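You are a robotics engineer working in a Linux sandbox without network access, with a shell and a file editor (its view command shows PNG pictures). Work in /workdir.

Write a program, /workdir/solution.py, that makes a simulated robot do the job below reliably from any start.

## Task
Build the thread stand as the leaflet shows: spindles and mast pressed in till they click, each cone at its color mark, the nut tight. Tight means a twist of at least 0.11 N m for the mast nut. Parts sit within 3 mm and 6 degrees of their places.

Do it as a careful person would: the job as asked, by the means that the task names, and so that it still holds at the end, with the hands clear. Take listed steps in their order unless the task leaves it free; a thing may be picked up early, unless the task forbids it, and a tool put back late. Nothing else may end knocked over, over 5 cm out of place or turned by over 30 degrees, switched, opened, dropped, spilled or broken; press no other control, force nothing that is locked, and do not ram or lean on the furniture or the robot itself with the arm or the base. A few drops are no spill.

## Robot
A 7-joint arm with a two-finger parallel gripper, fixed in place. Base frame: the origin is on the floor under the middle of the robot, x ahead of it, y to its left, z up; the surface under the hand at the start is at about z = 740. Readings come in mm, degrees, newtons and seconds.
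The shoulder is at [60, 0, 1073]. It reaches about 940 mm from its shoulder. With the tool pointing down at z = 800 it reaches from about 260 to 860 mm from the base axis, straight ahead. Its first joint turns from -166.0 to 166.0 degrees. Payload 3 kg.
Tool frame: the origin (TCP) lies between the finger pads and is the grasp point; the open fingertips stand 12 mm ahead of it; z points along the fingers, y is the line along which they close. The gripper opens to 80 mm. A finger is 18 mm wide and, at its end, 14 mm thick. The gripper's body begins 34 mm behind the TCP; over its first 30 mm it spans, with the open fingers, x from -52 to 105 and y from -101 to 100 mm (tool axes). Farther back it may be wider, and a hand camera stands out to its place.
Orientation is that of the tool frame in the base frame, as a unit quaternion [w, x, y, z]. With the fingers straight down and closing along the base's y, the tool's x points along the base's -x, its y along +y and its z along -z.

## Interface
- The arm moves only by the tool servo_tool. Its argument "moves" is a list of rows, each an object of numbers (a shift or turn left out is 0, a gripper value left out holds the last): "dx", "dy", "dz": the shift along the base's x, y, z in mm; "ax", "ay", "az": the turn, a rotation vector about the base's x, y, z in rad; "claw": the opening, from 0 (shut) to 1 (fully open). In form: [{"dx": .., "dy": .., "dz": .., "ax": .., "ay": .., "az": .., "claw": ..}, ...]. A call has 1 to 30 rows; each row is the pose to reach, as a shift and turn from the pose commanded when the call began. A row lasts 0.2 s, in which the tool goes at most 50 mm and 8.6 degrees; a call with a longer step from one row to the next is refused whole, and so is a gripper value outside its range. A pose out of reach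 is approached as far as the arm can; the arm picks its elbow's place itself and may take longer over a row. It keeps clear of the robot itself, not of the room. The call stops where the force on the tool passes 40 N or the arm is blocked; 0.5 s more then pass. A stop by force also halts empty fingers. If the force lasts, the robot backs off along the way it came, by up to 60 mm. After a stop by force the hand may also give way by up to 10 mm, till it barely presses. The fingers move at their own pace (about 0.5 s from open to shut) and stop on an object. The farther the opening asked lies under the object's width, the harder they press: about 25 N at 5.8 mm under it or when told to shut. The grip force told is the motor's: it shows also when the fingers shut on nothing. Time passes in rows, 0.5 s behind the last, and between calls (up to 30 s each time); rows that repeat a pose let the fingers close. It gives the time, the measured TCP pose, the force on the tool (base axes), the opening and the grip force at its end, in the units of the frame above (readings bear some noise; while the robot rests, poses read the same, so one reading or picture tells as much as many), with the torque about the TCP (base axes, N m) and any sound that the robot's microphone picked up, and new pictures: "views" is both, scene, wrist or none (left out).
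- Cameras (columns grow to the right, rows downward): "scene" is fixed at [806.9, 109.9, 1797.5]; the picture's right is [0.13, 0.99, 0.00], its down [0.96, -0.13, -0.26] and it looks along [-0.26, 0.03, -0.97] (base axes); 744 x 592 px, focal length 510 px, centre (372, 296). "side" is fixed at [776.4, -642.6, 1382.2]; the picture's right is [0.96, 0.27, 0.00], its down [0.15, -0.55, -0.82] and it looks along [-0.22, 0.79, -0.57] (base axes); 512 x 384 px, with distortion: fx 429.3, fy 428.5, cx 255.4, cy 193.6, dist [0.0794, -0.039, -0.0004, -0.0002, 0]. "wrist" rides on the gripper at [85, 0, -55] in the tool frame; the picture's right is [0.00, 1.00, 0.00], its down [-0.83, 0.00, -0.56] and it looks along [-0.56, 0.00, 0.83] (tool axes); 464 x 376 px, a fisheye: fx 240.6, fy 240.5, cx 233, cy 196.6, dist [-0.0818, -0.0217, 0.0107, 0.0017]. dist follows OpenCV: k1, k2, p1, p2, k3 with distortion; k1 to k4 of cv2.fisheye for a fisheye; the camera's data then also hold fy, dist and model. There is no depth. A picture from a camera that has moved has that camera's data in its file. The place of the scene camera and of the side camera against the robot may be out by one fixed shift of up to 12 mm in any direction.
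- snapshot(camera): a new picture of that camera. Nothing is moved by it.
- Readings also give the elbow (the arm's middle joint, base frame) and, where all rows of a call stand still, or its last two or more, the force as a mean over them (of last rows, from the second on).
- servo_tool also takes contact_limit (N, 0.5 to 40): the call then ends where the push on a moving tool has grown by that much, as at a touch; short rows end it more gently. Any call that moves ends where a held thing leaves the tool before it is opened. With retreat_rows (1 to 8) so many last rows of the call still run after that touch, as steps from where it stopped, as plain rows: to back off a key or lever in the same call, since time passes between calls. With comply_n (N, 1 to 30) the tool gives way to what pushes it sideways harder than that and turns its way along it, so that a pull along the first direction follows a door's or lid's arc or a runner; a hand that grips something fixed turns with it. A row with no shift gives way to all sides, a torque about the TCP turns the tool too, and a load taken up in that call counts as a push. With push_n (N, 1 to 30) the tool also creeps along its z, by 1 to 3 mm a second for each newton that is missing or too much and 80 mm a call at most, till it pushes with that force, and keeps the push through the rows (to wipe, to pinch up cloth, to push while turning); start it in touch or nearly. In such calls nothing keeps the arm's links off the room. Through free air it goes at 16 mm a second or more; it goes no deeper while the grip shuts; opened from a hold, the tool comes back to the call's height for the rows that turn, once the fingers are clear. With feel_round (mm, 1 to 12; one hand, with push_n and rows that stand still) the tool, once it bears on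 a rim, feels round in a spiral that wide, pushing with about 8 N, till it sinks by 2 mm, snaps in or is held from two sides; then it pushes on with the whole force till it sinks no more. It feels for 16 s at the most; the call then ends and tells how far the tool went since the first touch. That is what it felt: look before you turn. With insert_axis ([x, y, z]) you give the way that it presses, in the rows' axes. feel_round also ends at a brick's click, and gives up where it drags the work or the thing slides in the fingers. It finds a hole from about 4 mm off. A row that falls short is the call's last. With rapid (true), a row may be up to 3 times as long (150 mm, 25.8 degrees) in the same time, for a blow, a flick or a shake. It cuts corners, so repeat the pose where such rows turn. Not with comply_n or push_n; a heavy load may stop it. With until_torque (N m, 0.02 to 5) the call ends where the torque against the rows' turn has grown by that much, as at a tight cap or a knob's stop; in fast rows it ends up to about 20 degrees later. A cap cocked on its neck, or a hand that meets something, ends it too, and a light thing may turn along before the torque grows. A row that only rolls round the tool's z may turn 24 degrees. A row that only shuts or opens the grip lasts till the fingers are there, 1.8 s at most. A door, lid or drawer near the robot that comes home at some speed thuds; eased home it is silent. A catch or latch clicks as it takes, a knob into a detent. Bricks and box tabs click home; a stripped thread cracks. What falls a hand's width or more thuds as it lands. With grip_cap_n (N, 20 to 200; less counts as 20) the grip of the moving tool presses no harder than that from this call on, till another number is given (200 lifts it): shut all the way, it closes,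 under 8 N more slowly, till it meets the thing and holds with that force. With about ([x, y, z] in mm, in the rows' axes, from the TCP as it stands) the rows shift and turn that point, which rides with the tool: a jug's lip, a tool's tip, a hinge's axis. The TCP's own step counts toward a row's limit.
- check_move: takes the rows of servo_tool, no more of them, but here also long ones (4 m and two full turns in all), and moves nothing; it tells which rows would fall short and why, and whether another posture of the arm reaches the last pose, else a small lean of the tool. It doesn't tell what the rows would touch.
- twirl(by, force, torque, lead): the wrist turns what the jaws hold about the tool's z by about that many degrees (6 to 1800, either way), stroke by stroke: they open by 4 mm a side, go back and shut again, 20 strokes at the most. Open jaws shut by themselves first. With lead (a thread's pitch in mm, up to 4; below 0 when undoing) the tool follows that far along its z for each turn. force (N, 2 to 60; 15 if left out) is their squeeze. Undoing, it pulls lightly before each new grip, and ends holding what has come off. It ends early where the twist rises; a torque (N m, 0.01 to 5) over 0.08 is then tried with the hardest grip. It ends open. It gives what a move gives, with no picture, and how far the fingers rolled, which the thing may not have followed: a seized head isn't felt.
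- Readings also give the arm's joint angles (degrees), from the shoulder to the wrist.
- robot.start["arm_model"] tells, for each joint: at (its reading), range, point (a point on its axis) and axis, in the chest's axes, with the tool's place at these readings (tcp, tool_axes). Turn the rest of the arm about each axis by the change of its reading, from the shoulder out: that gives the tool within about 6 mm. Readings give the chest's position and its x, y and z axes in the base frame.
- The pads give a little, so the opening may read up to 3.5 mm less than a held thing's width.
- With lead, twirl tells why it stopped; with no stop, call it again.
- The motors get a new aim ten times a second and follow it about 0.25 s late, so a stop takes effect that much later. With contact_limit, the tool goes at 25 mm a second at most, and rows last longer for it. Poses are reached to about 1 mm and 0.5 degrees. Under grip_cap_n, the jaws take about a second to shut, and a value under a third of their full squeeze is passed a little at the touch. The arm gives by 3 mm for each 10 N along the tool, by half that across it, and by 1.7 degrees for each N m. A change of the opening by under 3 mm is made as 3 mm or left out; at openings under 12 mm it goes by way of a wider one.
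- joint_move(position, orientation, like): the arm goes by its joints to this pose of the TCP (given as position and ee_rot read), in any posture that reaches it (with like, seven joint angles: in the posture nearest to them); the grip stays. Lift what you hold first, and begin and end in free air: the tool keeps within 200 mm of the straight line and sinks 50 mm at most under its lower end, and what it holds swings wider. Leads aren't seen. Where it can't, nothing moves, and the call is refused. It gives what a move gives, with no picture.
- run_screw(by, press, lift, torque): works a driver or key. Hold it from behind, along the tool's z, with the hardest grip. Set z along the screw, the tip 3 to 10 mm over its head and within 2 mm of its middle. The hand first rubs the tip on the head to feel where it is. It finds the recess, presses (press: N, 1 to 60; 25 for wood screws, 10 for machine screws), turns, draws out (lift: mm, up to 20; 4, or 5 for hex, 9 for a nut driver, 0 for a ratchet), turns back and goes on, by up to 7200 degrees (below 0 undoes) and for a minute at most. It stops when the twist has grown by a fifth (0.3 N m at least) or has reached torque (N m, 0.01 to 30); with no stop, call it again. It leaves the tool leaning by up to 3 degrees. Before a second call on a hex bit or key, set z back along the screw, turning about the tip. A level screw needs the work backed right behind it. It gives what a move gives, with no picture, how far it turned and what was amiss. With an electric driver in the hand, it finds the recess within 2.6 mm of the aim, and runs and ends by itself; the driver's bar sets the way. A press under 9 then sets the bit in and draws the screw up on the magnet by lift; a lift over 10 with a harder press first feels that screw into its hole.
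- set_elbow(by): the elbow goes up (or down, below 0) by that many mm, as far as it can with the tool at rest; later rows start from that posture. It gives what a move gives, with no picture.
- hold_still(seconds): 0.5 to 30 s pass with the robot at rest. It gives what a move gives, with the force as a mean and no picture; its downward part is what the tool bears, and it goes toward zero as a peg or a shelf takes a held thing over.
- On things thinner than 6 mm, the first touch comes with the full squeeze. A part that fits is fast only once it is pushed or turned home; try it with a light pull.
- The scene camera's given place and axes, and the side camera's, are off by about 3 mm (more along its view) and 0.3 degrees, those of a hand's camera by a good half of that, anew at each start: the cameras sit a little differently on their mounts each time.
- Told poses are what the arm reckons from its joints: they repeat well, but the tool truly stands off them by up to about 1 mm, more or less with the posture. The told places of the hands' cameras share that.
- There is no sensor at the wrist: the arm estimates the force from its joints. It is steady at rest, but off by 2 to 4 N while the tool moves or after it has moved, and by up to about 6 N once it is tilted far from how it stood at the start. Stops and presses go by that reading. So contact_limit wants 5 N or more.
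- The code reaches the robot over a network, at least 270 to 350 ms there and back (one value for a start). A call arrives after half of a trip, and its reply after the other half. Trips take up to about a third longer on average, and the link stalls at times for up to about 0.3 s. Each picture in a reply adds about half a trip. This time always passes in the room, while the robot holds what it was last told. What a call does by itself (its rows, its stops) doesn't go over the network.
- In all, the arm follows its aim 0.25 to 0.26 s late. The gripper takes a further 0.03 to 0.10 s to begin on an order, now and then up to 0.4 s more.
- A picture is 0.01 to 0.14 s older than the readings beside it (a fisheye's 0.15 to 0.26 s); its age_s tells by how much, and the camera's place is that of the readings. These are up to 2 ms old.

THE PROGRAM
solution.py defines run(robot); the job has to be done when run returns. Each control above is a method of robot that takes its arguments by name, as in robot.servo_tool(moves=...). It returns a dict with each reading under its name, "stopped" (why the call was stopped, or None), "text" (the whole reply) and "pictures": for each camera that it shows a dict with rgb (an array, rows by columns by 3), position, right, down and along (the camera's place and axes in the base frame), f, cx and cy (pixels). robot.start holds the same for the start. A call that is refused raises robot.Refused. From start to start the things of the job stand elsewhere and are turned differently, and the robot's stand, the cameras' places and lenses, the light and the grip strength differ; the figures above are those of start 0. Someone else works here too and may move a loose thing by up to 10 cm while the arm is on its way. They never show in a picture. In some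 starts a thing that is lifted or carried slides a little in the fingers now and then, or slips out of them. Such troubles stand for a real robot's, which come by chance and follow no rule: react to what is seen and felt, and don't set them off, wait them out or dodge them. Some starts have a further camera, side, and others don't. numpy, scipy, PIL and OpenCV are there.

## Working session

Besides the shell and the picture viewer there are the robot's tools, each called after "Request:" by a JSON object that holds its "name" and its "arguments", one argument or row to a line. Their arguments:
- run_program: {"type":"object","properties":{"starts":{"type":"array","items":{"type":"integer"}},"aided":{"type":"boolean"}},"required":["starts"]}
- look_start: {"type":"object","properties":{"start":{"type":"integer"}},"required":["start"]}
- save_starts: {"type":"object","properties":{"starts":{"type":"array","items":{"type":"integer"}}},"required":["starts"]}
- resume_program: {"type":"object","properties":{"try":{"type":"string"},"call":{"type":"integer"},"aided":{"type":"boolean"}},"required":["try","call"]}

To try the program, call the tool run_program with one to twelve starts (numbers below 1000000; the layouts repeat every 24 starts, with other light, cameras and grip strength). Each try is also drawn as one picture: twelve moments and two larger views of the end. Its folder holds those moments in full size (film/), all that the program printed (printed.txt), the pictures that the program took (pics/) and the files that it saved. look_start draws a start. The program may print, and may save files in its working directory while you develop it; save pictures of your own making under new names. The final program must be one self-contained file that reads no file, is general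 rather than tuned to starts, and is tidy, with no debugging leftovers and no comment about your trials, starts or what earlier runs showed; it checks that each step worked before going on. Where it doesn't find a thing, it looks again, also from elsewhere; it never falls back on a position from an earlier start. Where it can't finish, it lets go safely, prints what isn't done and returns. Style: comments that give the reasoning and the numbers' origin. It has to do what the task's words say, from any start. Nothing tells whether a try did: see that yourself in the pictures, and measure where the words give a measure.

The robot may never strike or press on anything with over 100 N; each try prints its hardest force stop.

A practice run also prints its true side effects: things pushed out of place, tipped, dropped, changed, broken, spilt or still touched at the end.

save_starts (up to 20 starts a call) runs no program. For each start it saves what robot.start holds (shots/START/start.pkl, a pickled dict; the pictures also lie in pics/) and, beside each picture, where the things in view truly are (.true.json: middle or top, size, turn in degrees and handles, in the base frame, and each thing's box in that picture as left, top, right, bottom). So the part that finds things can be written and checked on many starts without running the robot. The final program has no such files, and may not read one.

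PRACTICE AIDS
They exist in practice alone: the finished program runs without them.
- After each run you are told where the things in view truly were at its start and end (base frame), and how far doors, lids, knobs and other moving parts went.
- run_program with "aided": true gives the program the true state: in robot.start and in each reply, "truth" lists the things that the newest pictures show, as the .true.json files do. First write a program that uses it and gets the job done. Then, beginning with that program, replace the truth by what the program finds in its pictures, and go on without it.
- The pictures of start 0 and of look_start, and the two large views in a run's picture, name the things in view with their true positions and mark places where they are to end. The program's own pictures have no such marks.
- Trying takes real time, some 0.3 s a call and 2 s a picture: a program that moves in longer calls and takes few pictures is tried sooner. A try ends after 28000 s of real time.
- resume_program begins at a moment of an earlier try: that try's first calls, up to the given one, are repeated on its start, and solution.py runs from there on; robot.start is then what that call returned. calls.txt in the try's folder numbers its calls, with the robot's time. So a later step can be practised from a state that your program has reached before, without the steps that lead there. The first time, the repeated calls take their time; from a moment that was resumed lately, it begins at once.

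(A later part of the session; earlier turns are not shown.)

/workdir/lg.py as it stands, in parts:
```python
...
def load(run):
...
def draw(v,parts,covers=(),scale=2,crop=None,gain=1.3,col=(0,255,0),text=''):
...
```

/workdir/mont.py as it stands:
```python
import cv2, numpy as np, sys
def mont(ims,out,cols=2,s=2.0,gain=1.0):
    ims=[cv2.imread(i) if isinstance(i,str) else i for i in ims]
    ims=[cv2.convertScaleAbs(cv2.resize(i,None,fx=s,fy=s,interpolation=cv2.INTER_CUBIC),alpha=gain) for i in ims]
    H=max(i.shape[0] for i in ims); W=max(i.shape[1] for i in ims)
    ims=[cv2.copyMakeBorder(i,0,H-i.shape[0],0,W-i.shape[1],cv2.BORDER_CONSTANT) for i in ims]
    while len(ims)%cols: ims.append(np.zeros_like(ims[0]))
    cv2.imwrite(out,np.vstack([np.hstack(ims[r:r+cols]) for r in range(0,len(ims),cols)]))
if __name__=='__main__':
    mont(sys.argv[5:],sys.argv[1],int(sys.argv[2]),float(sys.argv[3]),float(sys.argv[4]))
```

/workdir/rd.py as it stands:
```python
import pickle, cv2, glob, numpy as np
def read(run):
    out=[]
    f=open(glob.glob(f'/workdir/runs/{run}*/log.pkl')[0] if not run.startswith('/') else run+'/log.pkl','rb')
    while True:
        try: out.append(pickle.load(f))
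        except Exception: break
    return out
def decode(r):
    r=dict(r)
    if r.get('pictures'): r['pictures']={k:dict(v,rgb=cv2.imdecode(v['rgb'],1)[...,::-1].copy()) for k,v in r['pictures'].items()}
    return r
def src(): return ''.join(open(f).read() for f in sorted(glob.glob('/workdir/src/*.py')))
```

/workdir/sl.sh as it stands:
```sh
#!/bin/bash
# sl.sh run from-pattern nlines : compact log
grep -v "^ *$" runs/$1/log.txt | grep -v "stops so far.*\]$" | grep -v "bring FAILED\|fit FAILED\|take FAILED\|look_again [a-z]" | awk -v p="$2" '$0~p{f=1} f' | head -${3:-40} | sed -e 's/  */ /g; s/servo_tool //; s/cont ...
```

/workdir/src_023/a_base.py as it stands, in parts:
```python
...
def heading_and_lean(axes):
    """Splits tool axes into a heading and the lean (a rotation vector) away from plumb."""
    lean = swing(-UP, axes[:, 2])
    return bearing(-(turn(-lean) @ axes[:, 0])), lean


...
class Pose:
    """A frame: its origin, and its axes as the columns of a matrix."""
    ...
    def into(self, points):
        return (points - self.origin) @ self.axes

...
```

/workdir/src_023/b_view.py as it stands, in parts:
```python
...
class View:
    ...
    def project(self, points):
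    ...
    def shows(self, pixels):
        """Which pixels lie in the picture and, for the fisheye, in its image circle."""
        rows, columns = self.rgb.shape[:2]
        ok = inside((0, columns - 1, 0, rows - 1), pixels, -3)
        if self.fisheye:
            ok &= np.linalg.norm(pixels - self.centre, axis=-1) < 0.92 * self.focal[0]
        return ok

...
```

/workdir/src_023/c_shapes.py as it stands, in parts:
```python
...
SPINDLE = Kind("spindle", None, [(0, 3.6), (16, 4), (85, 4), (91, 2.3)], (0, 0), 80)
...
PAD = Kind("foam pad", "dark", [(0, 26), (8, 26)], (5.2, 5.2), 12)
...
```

Request:
{"name": "run_program", "arguments": {
  "starts": [132,133,134,135,136,137,138,139,140,141,142,143]
}}

```text
start 132: the program ran to its end; ended at 1090 s after 569 calls; force stops 0; side effects: none; picture: runs/023_start132/film.png
truly, at the start (base frame, mm): foam pad middle [-2.0, 359.0, 753.0], turned 107.0 degrees; cone holder middle [301.0, 345.0, 768.0], turned -143.0 degrees; yellow thread cone middle [708.0, 407.0, 802.0], turned 117.0 degrees; foam pad middle [34.0, 500.0, 753.0], turned -158.0 degrees; cone holder middle [502.0, 347.0, 768.0], turned -67.0 degrees; green thread cone middle [565.0, 567.0, 802.0], turned 0.0 degrees; foam pad middle [121.0, 332.0, 752.0], turned 21.0 degrees; cone holder middle [195.0, 349.0, 768.0], turned -38.0 degrees; red thread cone middle [565.0, 462.0, 802.0], turned 0.0 degrees; foam pad middle [115.0, 445.0, 753.0], turned -88.0 degrees; cone holder middle [412.0, 380.0, 768.0], turned 89.0 degrees; blue thread cone middle [677.0, 616.0, 802.0], turned 169.0 degrees; thread guide bar middle [330.0, 622.0, 765.0], turned 0.0 degrees; spindle middle [-55.0, 612.0, 794.0], turned 0.0 degrees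; spindle middle [-15.0, 612.0, 794.0], turned 0.0 degrees; spindle middle [25.0, 612.0, 794.0], turned 0.0 degrees
truly, at the end (base frame, mm): foam pad middle [293.0, 495.0, 775.0], turned 99.0 degrees; cone holder middle [292.0, 495.0, 799.0], turned -144.0 degrees; yellow thread cone middle [216.0, 496.0, 833.0], turned 163.0 degrees; foam pad middle [368.0, 494.0, 775.0], turned -174.0 degrees; cone holder middle [217.0, 495.0, 799.0], turned -65.0 degrees; green thread cone middle [291.0, 495.0, 833.0], turned 45.0 degrees; foam pad middle [444.0, 495.0, 775.0], turned -27.0 degrees; cone holder middle [368.0, 495.0, 799.0], turned -53.0 degrees; red thread cone middle [367.0, 495.0, 833.0], turned 15.0 degrees; foam pad middle [218.0, 495.0, 775.0], turned -104.0 degrees; cone holder middle [442.0, 495.0, 799.0], turned 65.0 degrees; blue thread cone middle [442.0, 495.0, 833.0], turned -130.0 degrees; thread guide bar middle [329.0, 541.0, 975.0], turned 0.0 degrees; spindle middle [293.0, 495.0, 800.0], turned -43.0 degrees; spindle middle [368.0, 495.0, 800.0], turned -44.0 degrees; spindle middle [443.0, 495.0, 800.0], turned -43.0 degrees
foam pad: it did not go on
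The thread stand is built.
calls 569 time 1090 real 3516

start 133: the program ran to its end; ended at 1337 s after 727 calls; force stops 0; side effects: none; picture: runs/023_start133/film.png
truly, at the start (base frame, mm): foam pad middle [503.0, 590.0, 750.0], turned -2.0 degrees; cone holder middle [414.0, 143.0, 754.0], turned 142.0 degrees; yellow thread cone middle [829.0, -110.0, 802.0], turned -19.0 degrees; foam pad middle [458.0, 443.0, 753.0], turned -45.0 degrees; cone holder middle [292.0, 331.0, 768.0], turned 170.0 degrees; green thread cone middle [836.0, 107.0, 802.0], turned -45.0 degrees; foam pad middle [426.0, 239.0, 753.0], turned 49.0 degrees; cone holder middle [630.0, -6.0, 768.0], turned 96.0 degrees; red thread cone middle [762.0, 33.0, 802.0], turned -45.0 degrees; foam pad middle [363.0, 380.0, 753.0], turned 60.0 degrees; cone holder middle [613.0, 69.0, 768.0], turned -45.0 degrees; blue thread cone middle [950.0, 28.0, 802.0], turned 170.0 degrees; thread guide bar middle [709.0, 313.0, 765.0], turned -45.0 degrees; spindle middle [429.0, 578.0, 794.0], turned -45.0 degrees; spindle middle [458.0, 549.0, 794.0], turned -45.0 degrees; spindle middle [486.0, 521.0, 794.0], turned -45.0 degrees
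truly, at the end (base frame, mm): foam pad middle [645.0, 197.0, 775.0], turned 20.0 degrees; cone holder middle [699.0, 144.0, 799.0], turned -47.0 degrees; yellow thread cone middle [539.0, 303.0, 833.0], turned 22.0 degrees; foam pad middle [698.0, 143.0, 775.0], turned -90.0 degrees; cone holder middle [539.0, 302.0, 799.0], turned 125.0 degrees; green thread cone middle [592.0, 250.0, 833.0], turned -107.0 degrees; foam pad middle [540.0, 302.0, 775.0], turned 34.0 degrees; cone holder middle [592.0, 249.0, 799.0], turned 112.0 degrees; red thread cone middle [646.0, 196.0, 833.0], turned 59.0 degrees; foam pad middle [593.0, 249.0, 775.0], turned 105.0 degrees; cone holder middle [646.0, 196.0, 799.0], turned -29.0 degrees; blue thread cone middle [700.0, 144.0, 833.0], turned -100.0 degrees; thread guide bar middle [651.0, 256.0, 975.0], turned 135.0 degrees; spindle middle [645.0, 196.0, 800.0], turned -88.0 degrees; spindle middle [592.0, 249.0, 800.0], turned -73.0 degrees; spindle middle [698.0, 143.0, 800.0], turned -88.0 degrees
foam pad: it did not go on
foam pad: it slipped out of the fingers
foam pad: it did not go on
foam pad: it slipped out of the fingers
green cone: it slipped out of the fingers
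The thread stand is built.
calls 727 time 1337 real 4044

start 134: the program ran to its end; ended at 1055 s after 545 calls; force stops 1, the hardest at 50 N; side effects: none; picture: runs/023_start134/film.png
truly, at the start (base frame, mm): foam pad middle [230.0, 392.0, 753.0], turned -9.0 degrees; cone holder middle [332.0, 118.0, 763.0], turned -34.0 degrees; yellow thread cone middle [739.0, -159.0, 802.0], turned -86.0 degrees; foam pad middle [461.0, 116.0, 753.0], turned 44.0 degrees; cone holder middle [289.0, 197.0, 768.0], turned 44.0 degrees; green thread cone middle [765.0, 37.0, 802.0], turned -45.0 degrees; foam pad middle [206.0, 268.0, 753.0], turned -121.0 degrees; cone holder middle [637.0, -186.0, 763.0], turned 127.0 degrees; red thread cone middle [691.0, -38.0, 802.0], turned -45.0 degrees; foam pad middle [363.0, 346.0, 753.0], turned 5.0 degrees; cone holder middle [660.0, -114.0, 768.0], turned -178.0 degrees; blue thread cone middle [837.0, -76.0, 802.0], turned -97.0 degrees; thread guide bar middle [638.0, 242.0, 765.0], turned -45.0 degrees; spindle middle [359.0, 507.0, 794.0], turned -45.0 degrees; spindle middle [387.0, 479.0, 794.0], turned -45.0 degrees; spindle middle [415.0, 450.0, 794.0], turned -45.0 degrees
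truly, at the end (base frame, mm): foam pad middle [522.0, 178.0, 775.0], turned -39.0 degrees; cone holder middle [628.0, 72.0, 799.0], turned -101.0 degrees; yellow thread cone middle [469.0, 231.0, 833.0], turned -41.0 degrees; foam pad middle [575.0, 125.0, 775.0], turned 75.0 degrees; cone holder middle [575.0, 125.0, 799.0], turned 26.0 degrees; green thread cone middle [521.0, 179.0, 833.0], turned 0.0 degrees; foam pad middle [628.0, 72.0, 775.0], turned 151.0 degrees; cone holder middle [468.0, 232.0, 799.0], turned 157.0 degrees; red thread cone middle [575.0, 125.0, 833.0], turned -30.0 degrees; foam pad middle [469.0, 231.0, 775.0], turned 19.0 degrees; cone holder middle [522.0, 179.0, 799.0], turned -178.0 degrees; blue thread cone middle [629.0, 72.0, 833.0], turned -84.0 degrees; thread guide bar middle [581.0, 185.0, 975.0], turned -45.0 degrees; spindle middle [522.0, 179.0, 800.0], turned -89.0 degrees; spindle middle [575.0, 126.0, 800.0], turned -89.0 degrees; spindle middle [468.0, 232.0, 800.0], turned -60.0 degrees
foam pad: the arm was stopped: stopped in row 7: the force on the tool passed its limit at 50 N (the readings are from after the stop); the commanded pose is now the measured one
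The thread stand is built.
calls 545 time 1054 real 3407

start 135: the program ran to its end; ended at 1047 s after 538 calls; force stops 0; side effects: none; picture: runs/023_start135/film.png
truly, at the start (base frame, mm): foam pad middle [435.0, 66.0, 753.0], turned 1.0 degrees; cone holder middle [310.0, 96.0, 768.0], turned 142.0 degrees; yellow thread cone middle [364.0, -666.0, 802.0], turned 167.0 degrees; foam pad middle [351.0, -246.0, 753.0], turned 93.0 degrees; cone holder middle [268.0, -346.0, 763.0], turned 5.0 degrees; green thread cone middle [517.0, -515.0, 802.0], turned -90.0 degrees; foam pad middle [329.0, -96.0, 753.0], turned 15.0 degrees; cone holder middle [323.0, -14.0, 768.0], turned -48.0 degrees; red thread cone middle [412.0, -515.0, 802.0], turned -90.0 degrees; foam pad middle [471.0, -17.0, 753.0], turned -53.0 degrees; cone holder middle [332.0, -385.0, 768.0], turned -90.0 degrees; blue thread cone middle [493.0, -632.0, 802.0], turned 162.0 degrees; thread guide bar middle [572.0, -280.0, 765.0], turned -90.0 degrees; spindle middle [562.0, 105.0, 794.0], turned -90.0 degrees; spindle middle [562.0, 65.0, 794.0], turned -90.0 degrees; spindle middle [562.0, 25.0, 794.0], turned -90.0 degrees
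truly, at the end (base frame, mm): foam pad middle [445.0, -167.0, 775.0], turned -16.0 degrees; cone holder middle [444.0, -392.0, 799.0], turned 66.0 degrees; yellow thread cone middle [445.0, -167.0, 833.0], turned -148.0 degrees; foam pad middle [445.0, -242.0, 775.0], turned 138.0 degrees; cone holder middle [445.0, -242.0, 799.0], turned 34.0 degrees; green thread cone middle [446.0, -242.0, 833.0], turned -45.0 degrees; foam pad middle [445.0, -393.0, 775.0], turned -21.0 degrees; cone holder middle [445.0, -317.0, 799.0], turned -92.0 degrees; red thread cone middle [445.0, -317.0, 833.0], turned -74.0 degrees; foam pad middle [445.0, -317.0, 775.0], turned -97.0 degrees; cone holder middle [445.0, -167.0, 799.0], turned -65.0 degrees; blue thread cone middle [445.0, -392.0, 833.0], turned 162.0 degrees; thread guide bar middle [491.0, -279.0, 975.0], turned -90.0 degrees; spindle middle [445.0, -317.0, 800.0], turned -149.0 degrees; spindle middle [445.0, -242.0, 800.0], turned -136.0 degrees; spindle middle [445.0, -392.0, 800.0], turned -148.0 degrees
The thread stand is built.
calls 538 time 1047 real 3337

start 136: the program ran to its end; ended at 339 s after 171 calls; force stops 0; side effects: none; picture: runs/023_start136/film.png
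truly, at the start (base frame, mm): foam pad middle [310.0, 467.0, 753.0], turned 81.0 degrees; cone holder middle [513.0, 95.0, 768.0], turned -65.0 degrees; yellow thread cone middle [787.0, -131.0, 802.0], turned 31.0 degrees; foam pad middle [508.0, 525.0, 749.0], turned -145.0 degrees; cone holder middle [332.0, 267.0, 768.0], turned 92.0 degrees; green thread cone middle [800.0, 72.0, 802.0], turned -45.0 degrees; foam pad middle [264.0, 305.0, 753.0], turned 81.0 degrees; cone holder middle [401.0, 124.0, 763.0], turned 24.0 degrees; red thread cone middle [726.0, -2.0, 802.0], turned -45.0 degrees; foam pad middle [454.0, 328.0, 753.0], turned -139.0 degrees; cone holder middle [590.0, 3.0, 768.0], turned -105.0 degrees; blue thread cone middle [928.0, 20.0, 802.0], turned -12.0 degrees; thread guide bar middle [673.0, 277.0, 765.0], turned -45.0 degrees; spindle middle [394.0, 542.0, 794.0], turned -45.0 degrees; spindle middle [422.0, 514.0, 794.0], turned -45.0 degrees; spindle middle [450.0, 486.0, 794.0], turned -45.0 degrees
truly, at the end (base frame, mm): foam pad middle [310.0, 467.0, 753.0], turned 82.0 degrees; cone holder middle [513.0, 95.0, 768.0], turned -65.0 degrees; yellow thread cone middle [787.0, -131.0, 802.0], turned 31.0 degrees; foam pad middle [508.0, 525.0, 749.0], turned -145.0 degrees; cone holder middle [332.0, 267.0, 768.0], turned 92.0 degrees; green thread cone middle [800.0, 72.0, 802.0], turned -45.0 degrees; foam pad middle [264.0, 305.0, 753.0], turned 82.0 degrees; cone holder middle [401.0, 123.0, 763.0], turned 24.0 degrees; red thread cone middle [726.0, -2.0, 802.0], turned -45.0 degrees; foam pad middle [454.0, 328.0, 753.0], turned -139.0 degrees; cone holder middle [590.0, 3.0, 768.0], turned -105.0 degrees; blue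 thread cone middle [928.0, 20.0, 802.0], turned -12.0 degrees; thread guide bar middle [187.0, 495.0, 744.0], turned 45.0 degrees; spindle middle [394.0, 542.0, 794.0], turned -45.0 degrees; spindle middle [334.0, 354.0, 753.0], turned -178.0 degrees; spindle middle [663.0, 108.0, 800.0], turned -12.0 degrees
spindle: it slipped out of the fingers
spindle: it slipped out of the fingers
Stopped: the hand can't get at the spindle.
Not fitted: spindle, spindle, spindle, foam pad, foam pad, foam pad, foam pad, cone holder, cone holder, cone holder, cone holder, lower mast, yellow cone, green cone, red cone, blue cone, upper mast, guide bar, nut.
calls 171 time 339 real 1091

start 137: the program ran to its end; ended at 1054 s after 546 calls; force stops 0; side effects: none; picture: runs/023_start137/film.png
truly, at the start (base frame, mm): foam pad middle [9.0, 600.0, 753.0], turned 46.0 degrees; cone holder middle [320.0, 414.0, 768.0], turned -130.0 degrees; yellow thread cone middle [715.0, 512.0, 802.0], turned 0.0 degrees; foam pad middle [175.0, 553.0, 753.0], turned -89.0 degrees; cone holder middle [213.0, 389.0, 768.0], turned 50.0 degrees; green thread cone middle [615.0, 617.0, 802.0], turned 0.0 degrees; foam pad middle [67.0, 421.0, 753.0], turned -80.0 degrees; cone holder middle [374.0, 369.0, 763.0], turned 0.0 degrees; red thread cone middle [615.0, 512.0, 802.0], turned 0.0 degrees; foam pad middle [139.0, 444.0, 753.0], turned 90.0 degrees; cone holder middle [703.0, 438.0, 768.0], turned 99.0 degrees; blue thread cone middle [738.0, 602.0, 802.0], turned 133.0 degrees; thread guide bar middle [380.0, 672.0, 765.0], turned 0.0 degrees; spindle middle [-5.0, 662.0, 794.0], turned 0.0 degrees; spindle middle [35.0, 662.0, 794.0], turned 0.0 degrees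; spindle middle [75.0, 662.0, 794.0], turned 0.0 degrees
truly, at the end (base frame, mm): foam pad middle [492.0, 545.0, 775.0], turned -15.0 degrees; cone holder middle [343.0, 546.0, 799.0], turned -128.0 degrees; yellow thread cone middle [268.0, 546.0, 833.0], turned 29.0 degrees; foam pad middle [417.0, 546.0, 775.0], turned -81.0 degrees; cone holder middle [268.0, 546.0, 799.0], turned 33.0 degrees; green thread cone middle [343.0, 546.0, 833.0], turned -15.0 degrees; foam pad middle [342.0, 545.0, 775.0], turned -95.0 degrees; cone holder middle [493.0, 546.0, 799.0], turned 14.0 degrees; red thread cone middle [417.0, 546.0, 833.0], turned 105.0 degrees; foam pad middle [268.0, 545.0, 775.0], turned 78.0 degrees; cone holder middle [418.0, 545.0, 799.0], turned 112.0 degrees; blue thread cone middle [492.0, 547.0, 833.0], turned -152.0 degrees; thread guide bar middle [381.0, 592.0, 975.0], turned 180.0 degrees; spindle middle [493.0, 545.0, 800.0], turned -46.0 degrees; spindle middle [418.0, 545.0, 800.0], turned -32.0 degrees; spindle middle [343.0, 545.0, 800.0], turned -31.0 degrees
The thread stand is built.
calls 546 time 1054 real 3442

start 138: the program ran to its end; ended at 370 s after 340 calls; force stops 0; side effects: none; picture: runs/023_start138/film.png
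truly, at the start (base frame, mm): foam pad middle [310.0, 399.0, 753.0], turned -21.0 degrees; cone holder middle [279.0, 322.0, 768.0], turned -51.0 degrees; yellow thread cone middle [882.0, -86.0, 802.0], turned 157.0 degrees; foam pad middle [422.0, 408.0, 753.0], turned -45.0 degrees; cone holder middle [311.0, 209.0, 763.0], turned 162.0 degrees; green thread cone middle [800.0, 72.0, 802.0], turned -45.0 degrees; foam pad middle [393.0, 147.0, 752.0], turned 33.0 degrees; cone holder middle [542.0, 129.0, 768.0], turned -131.0 degrees; red thread cone middle [726.0, -2.0, 802.0], turned -45.0 degrees; foam pad middle [363.0, 312.0, 753.0], turned 82.0 degrees; cone holder middle [684.0, -94.0, 768.0], turned 114.0 degrees; blue thread cone middle [915.0, 33.0, 802.0], turned 69.0 degrees; thread guide bar middle [673.0, 277.0, 765.0], turned -45.0 degrees; spindle middle [394.0, 542.0, 794.0], turned -45.0 degrees; spindle middle [422.0, 514.0, 794.0], turned -45.0 degrees; spindle middle [450.0, 486.0, 794.0], turned -45.0 degrees
truly, at the end (base frame, mm): foam pad middle [310.0, 399.0, 753.0], turned -21.0 degrees; cone holder middle [279.0, 322.0, 768.0], turned -51.0 degrees; yellow thread cone middle [882.0, -86.0, 802.0], turned 157.0 degrees; foam pad middle [422.0, 408.0, 753.0], turned -45.0 degrees; cone holder middle [311.0, 209.0, 763.0], turned 162.0 degrees; green thread cone middle [800.0, 72.0, 802.0], turned -45.0 degrees; foam pad middle [393.0, 147.0, 752.0], turned 33.0 degrees; cone holder middle [542.0, 129.0, 768.0], turned -131.0 degrees; red thread cone middle [726.0, -2.0, 802.0], turned -45.0 degrees; foam pad middle [363.0, 312.0, 753.0], turned 82.0 degrees; cone holder middle [684.0, -94.0, 768.0], turned 114.0 degrees;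 blue thread cone middle [915.0, 33.0, 802.0], turned 69.0 degrees; thread guide bar middle [188.0, 498.0, 744.0], turned 45.0 degrees; spindle middle [394.0, 542.0, 794.0], turned -45.0 degrees; spindle middle [422.0, 514.0, 794.0], turned -45.0 degrees; spindle middle [450.0, 486.0, 794.0], turned -45.0 degrees
spindle: it slipped out of the fingers
spindle: there is no place to look from
spindle: there is no place to look from
spindle: there is no place to look from
spindle: there is no place to look from
spindle: there is no place to look from
spindle: there is no place to look from
spindle: there is no place to look from
spindle: there is no place to look from
spindle: there is no place to look from
spindle: there is no place to look from
spindle: there is no place to look from
Stopped: the spindle could not be fitted.
Not fitted: spindle, spindle, spindle, spindle, foam pad, foam pad, foam pad, foam pad, cone holder, cone holder, cone holder, cone holder, lower mast, yellow cone, green cone, red cone, blue cone, upper mast, guide bar, nut.
calls 340 time 370 real 1004

start 139: the program ran to its end; ended at 1077 s after 594 calls; force stops 0; side effects: none; picture: runs/023_start139/film.png
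truly, at the start (base frame, mm): foam pad middle [158.0, 356.0, 753.0], turned 168.0 degrees; cone holder middle [7.0, 287.0, 754.0], turned -162.0 degrees; yellow thread cone middle [678.0, 477.0, 802.0], turned -155.0 degrees; foam pad middle [33.0, 526.0, 753.0], turned 62.0 degrees; cone holder middle [245.0, 382.0, 768.0], turned 0.0 degrees; green thread cone middle [515.0, 567.0, 802.0], turned 0.0 degrees; foam pad middle [-122.0, 411.0, 753.0], turned -128.0 degrees; cone holder middle [439.0, 320.0, 759.0], turned 117.0 degrees; red thread cone middle [515.0, 462.0, 802.0], turned 0.0 degrees; foam pad middle [28.0, 432.0, 753.0], turned 27.0 degrees; cone holder middle [552.0, 370.0, 768.0], turned -73.0 degrees; blue thread cone middle [637.0, 612.0, 802.0], turned 75.0 degrees; thread guide bar middle [280.0, 622.0, 765.0], turned 0.0 degrees; spindle middle [-105.0, 612.0, 794.0], turned 0.0 degrees; spindle middle [-65.0, 612.0, 794.0], turned 0.0 degrees; spindle middle [-25.0, 612.0, 794.0], turned 0.0 degrees
truly, at the end (base frame, mm): foam pad middle [243.0, 495.0, 775.0], turned 159.0 degrees; cone holder middle [392.0, 495.0, 799.0], turned 81.0 degrees; yellow thread cone middle [167.0, 495.0, 833.0], turned -109.0 degrees; foam pad middle [392.0, 495.0, 775.0], turned 5.0 degrees; cone holder middle [168.0, 495.0, 799.0], turned 60.0 degrees; green thread cone middle [243.0, 494.0, 833.0], turned 46.0 degrees; foam pad middle [317.0, 495.0, 775.0], turned 150.0 degrees; cone holder middle [318.0, 495.0, 799.0], turned 149.0 degrees; red thread cone middle [318.0, 494.0, 833.0], turned 16.0 degrees; foam pad middle [168.0, 495.0, 775.0], turned 13.0 degrees; cone holder middle [243.0, 495.0, 799.0], turned -39.0 degrees; blue thread cone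 middle [392.0, 496.0, 833.0], turned 120.0 degrees; thread guide bar middle [281.0, 541.0, 975.0], turned 0.0 degrees; spindle middle [393.0, 495.0, 800.0], turned -44.0 degrees; spindle middle [168.0, 495.0, 800.0], turned -16.0 degrees; black mast tube middle [280.0, 541.0, 813.0], turned -30.0 degrees
The thread stand is built.
calls 594 time 1077 real 3399

start 140: the program ran to its end; ended at 1129 s after 594 calls; force stops 0; side effects: none; picture: runs/023_start140/film.png
truly, at the start (base frame, mm): foam pad middle [-8.0, 413.0, 753.0], turned -66.0 degrees; cone holder middle [238.0, 298.0, 768.0], turned 36.0 degrees; yellow thread cone middle [721.0, 379.0, 802.0], turned -72.0 degrees; foam pad middle [139.0, 485.0, 753.0], turned -13.0 degrees; cone holder middle [511.0, 270.0, 759.0], turned 157.0 degrees; green thread cone middle [615.0, 517.0, 802.0], turned 0.0 degrees; foam pad middle [51.0, 318.0, 753.0], turned 60.0 degrees; cone holder middle [356.0, 302.0, 768.0], turned 156.0 degrees; red thread cone middle [615.0, 412.0, 802.0], turned 0.0 degrees; foam pad middle [154.0, 411.0, 753.0], turned -176.0 degrees; cone holder middle [485.0, 332.0, 768.0], turned 0.0 degrees; blue thread cone middle [746.0, 508.0, 802.0], turned 58.0 degrees; thread guide bar middle [380.0, 572.0, 765.0], turned 0.0 degrees; spindle middle [-5.0, 562.0, 794.0], turned 0.0 degrees; spindle middle [35.0, 562.0, 794.0], turned 0.0 degrees; spindle middle [75.0, 562.0, 794.0], turned 0.0 degrees
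truly, at the end (base frame, mm): foam pad middle [268.0, 445.0, 775.0], turned -81.0 degrees; cone holder middle [343.0, 445.0, 799.0], turned 36.0 degrees; yellow thread cone middle [268.0, 445.0, 833.0], turned -42.0 degrees; foam pad middle [492.0, 445.0, 775.0], turned -42.0 degrees; cone holder middle [492.0, 445.0, 799.0], turned 175.0 degrees; green thread cone middle [342.0, 445.0, 833.0], turned 61.0 degrees; foam pad middle [418.0, 445.0, 775.0], turned 27.0 degrees; cone holder middle [267.0, 445.0, 799.0], turned 158.0 degrees; red thread cone middle [417.0, 445.0, 833.0], turned 16.0 degrees; foam pad middle [342.0, 446.0, 775.0], turned -66.0 degrees; cone holder middle [417.0, 445.0, 799.0], turned -23.0 degrees; blue thread cone middle [492.0, 446.0, 833.0], turned 134.0 degrees; thread guide bar middle [381.0, 491.0, 975.0], turned -180.0 degrees; black mast tube middle [380.0, 491.0, 813.0], turned -30.0 degrees; steel mast rod middle [380.0, 491.0, 922.0], turned -15.0 degrees; mast nut middle [380.0, 491.0, 987.0], turned 9.0 degrees
foam pad: it slipped out of the fingers
The thread stand is built.
calls 594 time 1129 real 3631

start 141: the program ran to its end; ended at 1039 s after 551 calls; force stops 0; side effects: none; picture: runs/023_start141/film.png
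truly, at the start (base frame, mm): foam pad middle [27.0, 429.0, 751.0], turned 124.0 degrees; cone holder middle [-73.0, 605.0, 768.0], turned 37.0 degrees; yellow thread cone middle [683.0, 538.0, 802.0], turned 43.0 degrees; foam pad middle [128.0, 569.0, 753.0], turned 175.0 degrees; cone holder middle [256.0, 479.0, 768.0], turned 29.0 degrees; green thread cone middle [565.0, 667.0, 802.0], turned 0.0 degrees; foam pad middle [156.0, 428.0, 751.0], turned 175.0 degrees; cone holder middle [359.0, 449.0, 768.0], turned 83.0 degrees; red thread cone middle [565.0, 562.0, 802.0], turned 0.0 degrees; foam pad middle [120.0, 645.0, 753.0], turned 34.0 degrees; cone holder middle [486.0, 499.0, 768.0], turned -83.0 degrees; blue thread cone middle [700.0, 642.0, 802.0], turned -13.0 degrees; thread guide bar middle [330.0, 722.0, 765.0], turned 0.0 degrees; spindle middle [-55.0, 712.0, 794.0], turned 0.0 degrees; spindle middle [-15.0, 712.0, 794.0], turned 0.0 degrees; spindle middle [25.0, 712.0, 794.0], turned 0.0 degrees
truly, at the end (base frame, mm): foam pad middle [368.0, 595.0, 775.0], turned 81.0 degrees; cone holder middle [217.0, 595.0, 799.0], turned -8.0 degrees; yellow thread cone middle [218.0, 596.0, 833.0], turned 73.0 degrees; foam pad middle [292.0, 595.0, 775.0], turned 159.0 degrees; cone holder middle [367.0, 595.0, 799.0], turned 14.0 degrees; green thread cone middle [291.0, 595.0, 833.0], turned 135.0 degrees; foam pad middle [443.0, 596.0, 775.0], turned 117.0 degrees; cone holder middle [292.0, 595.0, 799.0], turned 82.0 degrees; red thread cone middle [367.0, 595.0, 833.0], turned 1.0 degrees; foam pad middle [217.0, 595.0, 775.0], turned 61.0 degrees; cone holder middle [442.0, 595.0, 799.0], turned -98.0 degrees; blue thread cone middle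 [441.0, 595.0, 833.0], turned 76.0 degrees; thread guide bar middle [331.0, 641.0, 975.0], turned 0.0 degrees; spindle middle [443.0, 595.0, 800.0], turned -47.0 degrees; spindle middle [368.0, 595.0, 800.0], turned -32.0 degrees; spindle middle [293.0, 595.0, 800.0], turned -31.0 degrees
The thread stand is built.
calls 551 time 1039 real 3536

start 142: the program ran to its end; ended at 1069 s after 584 calls; force stops 0; side effects: none; picture: runs/023_start142/film.png
truly, at the start (base frame, mm): foam pad middle [471.0, 556.0, 750.0], turned -1.0 degrees; cone holder middle [214.0, 397.0, 768.0], turned 158.0 degrees; yellow thread cone middle [794.0, -159.0, 802.0], turned -32.0 degrees; foam pad middle [416.0, 429.0, 753.0], turned 172.0 degrees; cone holder middle [391.0, 210.0, 768.0], turned 6.0 degrees; green thread cone middle [800.0, 72.0, 802.0], turned -45.0 degrees; foam pad middle [266.0, 339.0, 753.0], turned 118.0 degrees; cone holder middle [273.0, 208.0, 754.0], turned 136.0 degrees; red thread cone middle [726.0, -2.0, 802.0], turned -45.0 degrees; foam pad middle [405.0, 325.0, 753.0], turned -140.0 degrees; cone holder middle [569.0, 69.0, 768.0], turned -164.0 degrees; blue thread cone middle [896.0, -39.0, 802.0], turned -131.0 degrees; thread guide bar middle [673.0, 277.0, 765.0], turned -45.0 degrees; spindle middle [394.0, 542.0, 794.0], turned -45.0 degrees; spindle middle [422.0, 514.0, 794.0], turned -45.0 degrees; spindle middle [450.0, 486.0, 794.0], turned -45.0 degrees
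truly, at the end (base frame, mm): foam pad middle [609.0, 161.0, 775.0], turned -43.0 degrees; cone holder middle [503.0, 267.0, 799.0], turned 101.0 degrees; yellow thread cone middle [503.0, 267.0, 833.0], turned 13.0 degrees; foam pad middle [662.0, 108.0, 775.0], turned 129.0 degrees; cone holder middle [557.0, 214.0, 799.0], turned -10.0 degrees; green thread cone middle [556.0, 213.0, 833.0], turned 0.0 degrees; foam pad middle [504.0, 266.0, 775.0], turned 59.0 degrees; cone holder middle [662.0, 108.0, 799.0], turned -68.0 degrees; red thread cone middle [610.0, 161.0, 833.0], turned -30.0 degrees; foam pad middle [557.0, 213.0, 775.0], turned -158.0 degrees; cone holder middle [609.0, 161.0, 799.0], turned -179.0 degrees; blue thread cone middle [663.0, 108.0, 833.0], turned -86.0 degrees; thread guide bar middle [616.0, 219.0, 975.0], turned -45.0 degrees; spindle middle [610.0, 161.0, 800.0], turned -90.0 degrees; spindle middle [557.0, 214.0, 800.0], turned -74.0 degrees; spindle middle [663.0, 108.0, 800.0], turned -89.0 degrees
The thread stand is built.
calls 584 time 1069 real 3466

start 143: the program ran to its end; ended at 478 s after 274 calls; force stops 0; side effects: none; picture: runs/023_start143/film.png
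truly, at the start (base frame, mm): foam pad middle [339.0, 367.0, 753.0], turned 12.0 degrees; cone holder middle [390.0, 101.0, 768.0], turned 89.0 degrees; yellow thread cone middle [833.0, -136.0, 802.0], turned -124.0 degrees; foam pad middle [384.0, 194.0, 753.0], turned -154.0 degrees; cone holder middle [602.0, -153.0, 759.0], turned -87.0 degrees; green thread cone middle [800.0, 1.0, 802.0], turned -45.0 degrees; foam pad middle [441.0, 509.0, 750.0], turned -109.0 degrees; cone holder middle [469.0, 19.0, 768.0], turned -56.0 degrees; red thread cone middle [726.0, -73.0, 802.0], turned -45.0 degrees; foam pad middle [318.0, 247.0, 753.0], turned -123.0 degrees; cone holder middle [549.0, -36.0, 768.0], turned 58.0 degrees; blue thread cone middle [910.0, -52.0, 802.0], turned -127.0 degrees; thread guide bar middle [673.0, 206.0, 765.0], turned -45.0 degrees; spindle middle [394.0, 472.0, 794.0], turned -45.0 degrees; spindle middle [422.0, 443.0, 794.0], turned -45.0 degrees; spindle middle [450.0, 415.0, 794.0], turned -45.0 degrees
truly, at the end (base frame, mm): foam pad middle [557.0, 144.0, 775.0], turned -36.0 degrees; cone holder middle [390.0, 101.0, 768.0], turned 89.0 degrees; yellow thread cone middle [833.0, -136.0, 802.0], turned -124.0 degrees; foam pad middle [609.0, 91.0, 775.0], turned 161.0 degrees; cone holder middle [602.0, -153.0, 759.0], turned -87.0 degrees; green thread cone middle [800.0, 1.0, 802.0], turned -45.0 degrees; foam pad middle [441.0, 509.0, 750.0], turned -109.0 degrees; cone holder middle [469.0, 19.0, 768.0], turned -56.0 degrees; red thread cone middle [726.0, -73.0, 802.0], turned -45.0 degrees; foam pad middle [504.0, 196.0, 775.0], turned 35.0 degrees; cone holder middle [549.0, -36.0, 768.0], turned 58.0 degrees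; blue thread cone middle [910.0, -52.0, 802.0], turned -127.0 degrees; thread guide bar middle [243.0, 483.0, 744.0], turned 45.0 degrees; spindle middle [610.0, 90.0, 800.0], turned -89.0 degrees; spindle middle [663.0, 37.0, 800.0], turned -103.0 degrees; spindle middle [557.0, 143.0, 800.0], turned -74.0 degrees
foam pad: it slipped out of the fingers
foam pad: it isn't where it was last seen
Stopped: the hand can't get at the foam pad.
Not fitted: foam pad, cone holder, cone holder, cone holder, cone holder, lower mast, yellow cone, green cone, red cone, blue cone, upper mast, guide bar, nut.
calls 274 time 478 real 1344
```

```bash
cd /workdir && echo 136; ./sl.sh 023_start136 "SET DOWN guide" 40 160; echo 138; ./sl.sh 023_start138 "SET DOWN guide" 16 200; echo 143; ./sl.sh 023_start143 "^.2[3-9][0-9] " 30 160
```

```text
136
[65] SET DOWN guide bar [-499.5 -190. 744. ] T0.0/0 yaw 89.6 head -90 lean 0
[70] look_at spindle [-305.2 -10.2 794.8] T0.3/-30 L 0.73 was [0.4 0.1 0. ] 
[78] {'lim': 7} z 829.8 F [-1.7 0.1 1. ] op 25.8 []
[80] TOOK spindle head -150 lean 0 slant 0 op 8.0 30.9 load [-0.4 0. 0.4]
[82] {} z 847.3 F [-1.9 0.5 1.2] op 0.0 ['stopped in row 13: the held thing left the tool']
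[94] noted spindle [' [-128.9 -201.9 753. ] T90.0/-23 ']
[102] look_at spindle [-129.4 -201.8 753. ] T90.0/-21 L 0.54 was [0.6 -0.2 0. ] 
[102] SEARCH spindle [-129.2 -201.8 753. ] T90.0/-21
[112] look_at spindle [-129.3 -201.7 753. ] T90.0/-21 L 0.55 was [0.1 -0.1 -0. ] 
[120] {'lim': 7} z 763.0 F [-0.4 0.3 0.8] op 25.0 []
[121] {'lim': 5} z 761.3 F [-0.6 -0.2 0.8] op 25.0 ['stopped in row 6: touch']
[125] check_load spindle L 0.67 -> 0.67 shift [0. 0. 0.] foot [-0. 0. 0.] turn [0. -0. -0.] 
[125] TOOK spindle head 159 lean 0 slant -90 op 6.7 30.4 load [0. 0. 8.9]
[128] check_load spindle L 0.67 -> 0.67 shift [0. -0. 0.] foot [0. 0. 0.] turn [0. 0. -0.] 
[129] brought spindle ('head -157 lean 90', 'goal z', np.float64(834.9), 'short', 0, 'off', array([0.2, 0.3]))
[130] {'lim': 7} z 835.2 F [0.9 -1.8 4.3] op 6.7 ['stopped in row 8: touch']
[131] {'lim': 28} z 831.7 F [-5. -3.5 22.6] op 6.7 ['heard: snap']
[134] BUILT spindle 
[139] look_at spindle [-345.6 -9.9 794.7] T0.9/-27 L 0.68 was [0.9 0. 0. ] 
[147] {'lim': 7} z 829.4 F [-0.3 -0.3 2.9] op 25.6 []
[149] TOOK spindle head -150 lean 0 slant -1 op 8.0 31.0 load [-0.6 0. -0.1]
[151] {} z 858.5 F [-0.3 0.1 0.5] op 0.0 ['stopped in row 9: the held thing left the tool']
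[163] noted spindle [' [-297. -186.3 747.6] T90.0/-42 ']
[170] look_at spindle [-298.1 -186. 747.3] T90.6/-43 L 0.58 was [1.1 -0.2 0.4] 
[170] SEARCH spindle [-298.1 -186. 747.3] T90.6/-43
[170] make_room FAILED Hopeless the hand can't get at the spindle spindle [-298.1 -186. 747.3] T90.6/-43
138
[65] SET DOWN guide bar [-499.9 -189.9 744. ] T0.0/0 yaw 89.8 head -90 lean 0
[70] look_at spindle [-266.5 -11.1 794.5] T0.9/-45 L 0.69 was [1.1 0.6 0. ] 
[78] {'lim': 7} z 830.1 F [-3.5 -0.8 -0.3] op 25.7 []
[80] TOOK spindle head -150 lean 0 slant 0 op 7.8 35.9 load [-0.1 0. 0.3]
[82] {} z 870.7 F [-3.7 0.8 -1.5] op 0.0 ['stopped in row 22: the held thing left the tool']
[94] noted spindle [' [125.5 -130.7 772.9] T89.3/-2 ']
[100] look_at spindle [125.9 -132.3 772.8] T90.1/-3 L 0.62 was [-0.4 1.7 0.1] 
[100] SEARCH spindle [125.9 -132.3 772.8] T90.1/-3
[124] look_at spindle [124.6 -131.9 772.9] T89.9/-3 L 0.6 was [1.3 -0.4 -0.1] 
[148] {'lim': 7} z 786.2 F [-2. -1.1 -0.9] op 25.1 []
[151] check_load spindle L 0.54 -> 0.73 shift [-1.4 0.3 -0.5] foot [-1.6 0.9 -2.9] turn [-0.4 1.7 0.5] 
[151] TOOK spindle head -2 lean 7 slant 97 op 6.8 36.0 load [-0.2 0.3 10.3]
[151] brought spindle None
[151] brought spindle None
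[154] {'lim': 5} z 763.6 F [-3.6 2.1 -1.3] op 6.8 ['stopped in row 8: touch']
[156] SET DOWN spindle [109.3 -220.5 753. ] T90.0/135 head 135 lean 5
143
[232] at_seat pad 1.0 L 0.9 
[232] BUILT pad 
[237] look_at pad [-196.1 -213. 752.9] T0.0/-143 L 0.94 was [0.3 -0.3 0.3] 
[245] {'lim': 7} z 762.9 F [1.6 0.8 1.1] op 69.8 []
[247] TOOK pad head 90 lean 0 slant 0 op 40.0 9.9 load [0.1 0. 2.1]
[250] check_load pad L 0.7 -> 0.7 shift [0. -0. -0.] foot [0. -0. -0.] turn [0. -0. -0.] 
[251] brought pad ('head 45 lean 0', 'goal z', np.float64(785.1), 'short', 30, 'off', array([0.1, 0.3]))
[252] {'lim': 9} z 814.6 F [1.2 0.7 0.3] op 50.9 []
[255] at_seat pad -0.5 L 0.91 
[255] BUILT pad 
[260] look_at FAILED Lost it isn't where it was last seen pad [202.6 12.2 759.3] T36.9/91
[270] noted pad [' [51.4 -125. 785.8] T5.3/-158 ']
[273] look_at pad [39.7 -128.1 774.1] T25.0/151 L 0.74 was [11.7 3.1 11.7] 
[273] SEARCH pad [39.7 -128.1 774.1] T25.0/151
[273] make_room FAILED Hopeless the hand can't get at the pad pad [39.7 -128.1 774.1] T25.0/151
```

```bash
cd /workdir && grep -B8 -A12 "50 N" runs/023_start134/log.txt | grep -v "^ *$" | sed -e 's/  */ /g' | cut -c1-170 | head -30
```

```text
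[150 t259] servo_tool {'contact_limit': 7} z 828.7 F [-1. -0.7 -0.2] op 26.0 []
[152 t262] TOOK spindle head 135 lean 0 slant 0 op 7.8 24.9 load [ 0.1 0. -0.2]
[155 t267] check_load spindle L 0.8 -> 0.8 shift [-0. -0. -0.] foot [-0. -0. -0.] turn [ 0. -0. -0.] 
[156 t269] brought spindle ('head 120 lean 0', 'goal z', np.float64(834.8), 'short', 0, 'off', array([-0.7, 0.8]))
[157 t272] servo_tool {'contact_limit': 7} z 836.2 F [-1. -1.3 0.1] op 7.8 ['stopped in row 8: touch']
[158 t274] servo_tool {'contact_limit': 28} z 834.7 F [-3.9 -1.6 2. ] op 7.8 ['heard: snap', 'stopped in row 6: touch']
[160 t277] BUILT spindle 
[164 t288] servo_tool {} z 858.3 F [-2.6 -1.2 4.4] op 18.7 ['stopped in row 7: the force on the tool passed its limit at 50 N (the readings are from after the stop)']
[164 t288] look_at FAILED Failed the arm was stopped: stopped in row 7: the force on the tool passed its limit at 50 N (the readings are from after the stop); the command
[164 t288] take FAILED Failed the arm was stopped: stopped in row 7: the force on the tool passed its limit at 50 N (the readings are from after the stop); the commanded 
[170 t294] look_at foam pad [-268.1 -120.1 752.7] T0.0/122 L 0.92 was [ 0.1 -0. 0.2] 
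[174 t299] look_again foam pad [-268.3 -120. 753.1] T0.0/130 L 0.8 was [ 0.2 -0.1 -0.4] 
[178 t304] servo_tool {'contact_limit': 7} z 762.0 F [-1.1 -1.8 -0.9] op 69.7 []
[180 t308] TOOK foam pad head 120 lean 0 slant 0 op 39.8 7.6 load [-0.2 0. 1.1]
[183 t313] check_load foam pad L 0.57 -> 0.57 shift [ 0. -0. 0.] foot [ 0. -0. 0.] turn [ 0. -0. 0.] 
[184 t315] brought foam pad ('head 135 lean 0', 'goal z', np.float64(784.1), 'short', 30, 'off', array([ 0.3, -0.4]))
[185 t318] servo_tool {'contact_limit': 9} z 813.3 F [-0.5 -1.1 0.1] op 49.1 []
[188 t322] at_seat foam pad -0.5 L 0.87 
[188 t322] BUILT foam pad 
[193 t335] look_at foam pad [-395.4 -182.1 752.8] T0.0/107 L 0.91 was [ 0.2 -0.3 0.3] 
[197 t340] look_again foam pad [-395.4 -182. 752.8] T0.0/133 L 0.91 was [ 0. -0.1 0. ] 
```

```bash
cd /workdir && cat > /tmp/p.py <<'E'
from lg import *
L=read('023_start134'); st=[k for n,k,r in L if n=='state' and k['n']==163][0]; kit=Pose(*st['kit'])
n=0
for name,k,r in L:
    if name in('state','tag','start') or 'refused' in r: continue
    n+=1
    if 160<=n<=166:
        print(n,name,kit.into(np.array(r['position'])) if 'position' in r else '',r.get('joint angles'),r.get('force'),'elbow',kit.into(np.array(r['elbow'])) if 'elbow' in r else '')
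        if n==164:
            print(r['text'][:600]); p0=np.array(st['aim'][0])
            for m in k['moves'][:12]: print('   ',p0+kit.axes.T@np.array([m['dx'],m['dy'],m['dz']]),np.degrees(kit.axes.T@np.array([m['ax'],m['ay'],m['az']])))
print(heading_and_lean(np.array(st['aim'][1])))
E
python3 - < /tmp/p.py; ./sl.sh 023_start138 "SET DOWN spindle" 6 200;  cat > /tmp/p.py <<'E'
from lg import *
L=read('023_start138'); st=[k for n,k,r in L if n=='state' and k['n']==163][0]; kit=Pose(*st['kit'])
n=0
for name,k,r in L:
    if name in('state','tag','start'): continue
    if 'refused' in r: print('refused',r); continue
    n+=1
    if n in(148,150,154,156,157,158,167,168,169):
        print(n,name,kit.into(np.array(r['position'])) if 'position' in r else '',r.get('joint angles'), r['text'][:330] if name=='check_move' else '')
E
python3 - < /tmp/p.py
```

```text
160 servo_tool [-113.2 -126.8  879.1] [4.0, 7.3, 25.0, 143.2, -7.0, 30.6, -40.4] [-1.3, -0.5, -0.1] elbow [-188.9 -470.3 1377. ]
161 check_move  None None elbow 
162 check_move  None None elbow 
163 check_move  None None elbow 
164 servo_tool [ -55.  -141.9  858.3] [1.6, 11.0, 19.8, 142.3, -8.4, 27.6, -31.5] [-2.6, -1.2, 4.4] elbow [-163.9 -460.8 1368. ]
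time: 287.9
position: [498.6, 180.6, 858.3]
ee_rot: [-0.001, -0.5, 0.866, -0.002]
force: [-2.6, -1.2, 4.4]
torque: [-0.1, -0.36, -0.03]
opening: 18.7
finger_force: 0.1
joint angles: [1.6, 11.0, 19.8, 142.3, -8.4, 27.6, -31.5]
elbow: [196.2, 32.0, 1368.0]
joints allow a turn about the tool's z of: [160.0, -210.0]
chest position: [-0.2, 0.1, 1073.1]
chest axes: [[1.0, 0.0, 0.0002], [0.0, 1.0, 0.0], [-0.0002, 0.0, 1.0]]
stops so far: 1, the hardest at 50 N
stopped in row 7: the force on the tool passed its limit at 50 N (the readings are from after the stop); the commanded pose is now the measure
    [-112.6 -126.9  879.7] [0. 0. 0.]
    [ -98.  -130.2  879.7] [ 0.1  0.  -3.8]
    [ -69.1 -138.3  879.7] [  0.3   0.1 -11.4]
    [ -54.9 -143.   879.7] [  0.4   0.2 -15.1]
    [ -54.9 -143.   868.7] [  0.4   0.2 -15.1]
    [ -54.9 -143.   846.6] [  0.4   0.2 -15.1]
    [ -54.9 -143.   835.6] [  0.4   0.2 -15.1]
    [ -54.9 -143.   835.6] [  0.4   0.2 -15.1]
165 servo_tool [ -54.9 -142.3  897.5] [0.7, 5.0, 21.4, 142.2, -3.5, 33.4, -35.1] [-0.8, -0.7, -1.8] elbow [-185.9 -484.3 1381. ]
166 check_move  None None elbow 
(120.13858811369286, array([-0.4, -0.2,  0. ]))
[156] SET DOWN spindle [109.3 -220.5 753. ] T90.0/135 head 135 lean 5
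[156] not built spindle 
[171] look_at spindle [110. -220.5 750. ] T87.3/134 L 0.63 was [-0.7 0. 3. ] 
[179] {'lim': 7} z 764.1 F [-1.5 -0.4 -0.9] op 25.7 []
[180] {'lim': 5} z 762.6 F [-1.5 -0.4 -0.8] op 25.7 ['stopped in row 4: touch']
[184] check_load spindle L 0.29 -> 0.29 shift [-0. -0. -0.] foot [-0. -0. -0.] turn [0. 0. -0.] 
148 servo_tool [ 159.8 -133.1  786.2] [37.3, 44.4, -30.5, 108.3, 29.4, 31.7, 37.3] 
150 servo_tool [ 159.6 -133.3  877.1] [42.1, 34.2, -36.9, 110.6, 22.6, 39.4, 40.9] 
154 servo_tool [  86.  -196.5  763.6] [5.6, 31.7, 2.3, 127.1, 10.6, 20.8, -92.1] 
156 servo_tool [  86.4 -196.1  808.7] [5.8, 25.2, 2.0, 128.8, 9.6, 25.7, -90.9] 
157 check_move  None would fall short: row 14, 15, 16 (row 14: joint 7 at its end (1 is at the shoulder); short by 0.0 mm and 4.0 degrees; another posture of the arm reaches the last pose)
158 check_move  None would fall short: row 14, 15, 16 (row 14: joint 7 at its end (1 is at the shoulder); short by 0.0 mm and 6.0 degrees; another posture of the arm reaches the last pose)
167 snapshot  None 
168 check_move  None would fall short: row 15, 16 (row 15: joint 7 at its end (1 is at the shoulder); short by 1.0 mm and 102.0 degrees; another posture of the arm reaches the last pose)
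169 check_move  None every row is in reach
```

```bash
cd /workdir && cat > /tmp/p.py <<'E'
from lg import *
ims=[]
V=load('023_start136'); ks=sorted(V); v=V[max(k for k in ks if k<=170)]; ims.append(draw(v,[t for t in v.things if t.kind is SPINDLE and t.tilt>30],scale=1.3,text='136'))
V=load('023_start143'); ks=sorted(V)
for n in (260,264,273): v=V[max(k for k in ks if k<=n)]; ims.append(draw(v,[t for t in v.things if t.kind is PAD and v.shows(v.project(t.middle))][:1],scale=1.3,text=f'143 {n}'))
mont(ims,'v/a.png',2,1)
E
python3 - < /tmp/p.py
```

```text
(no output)
```

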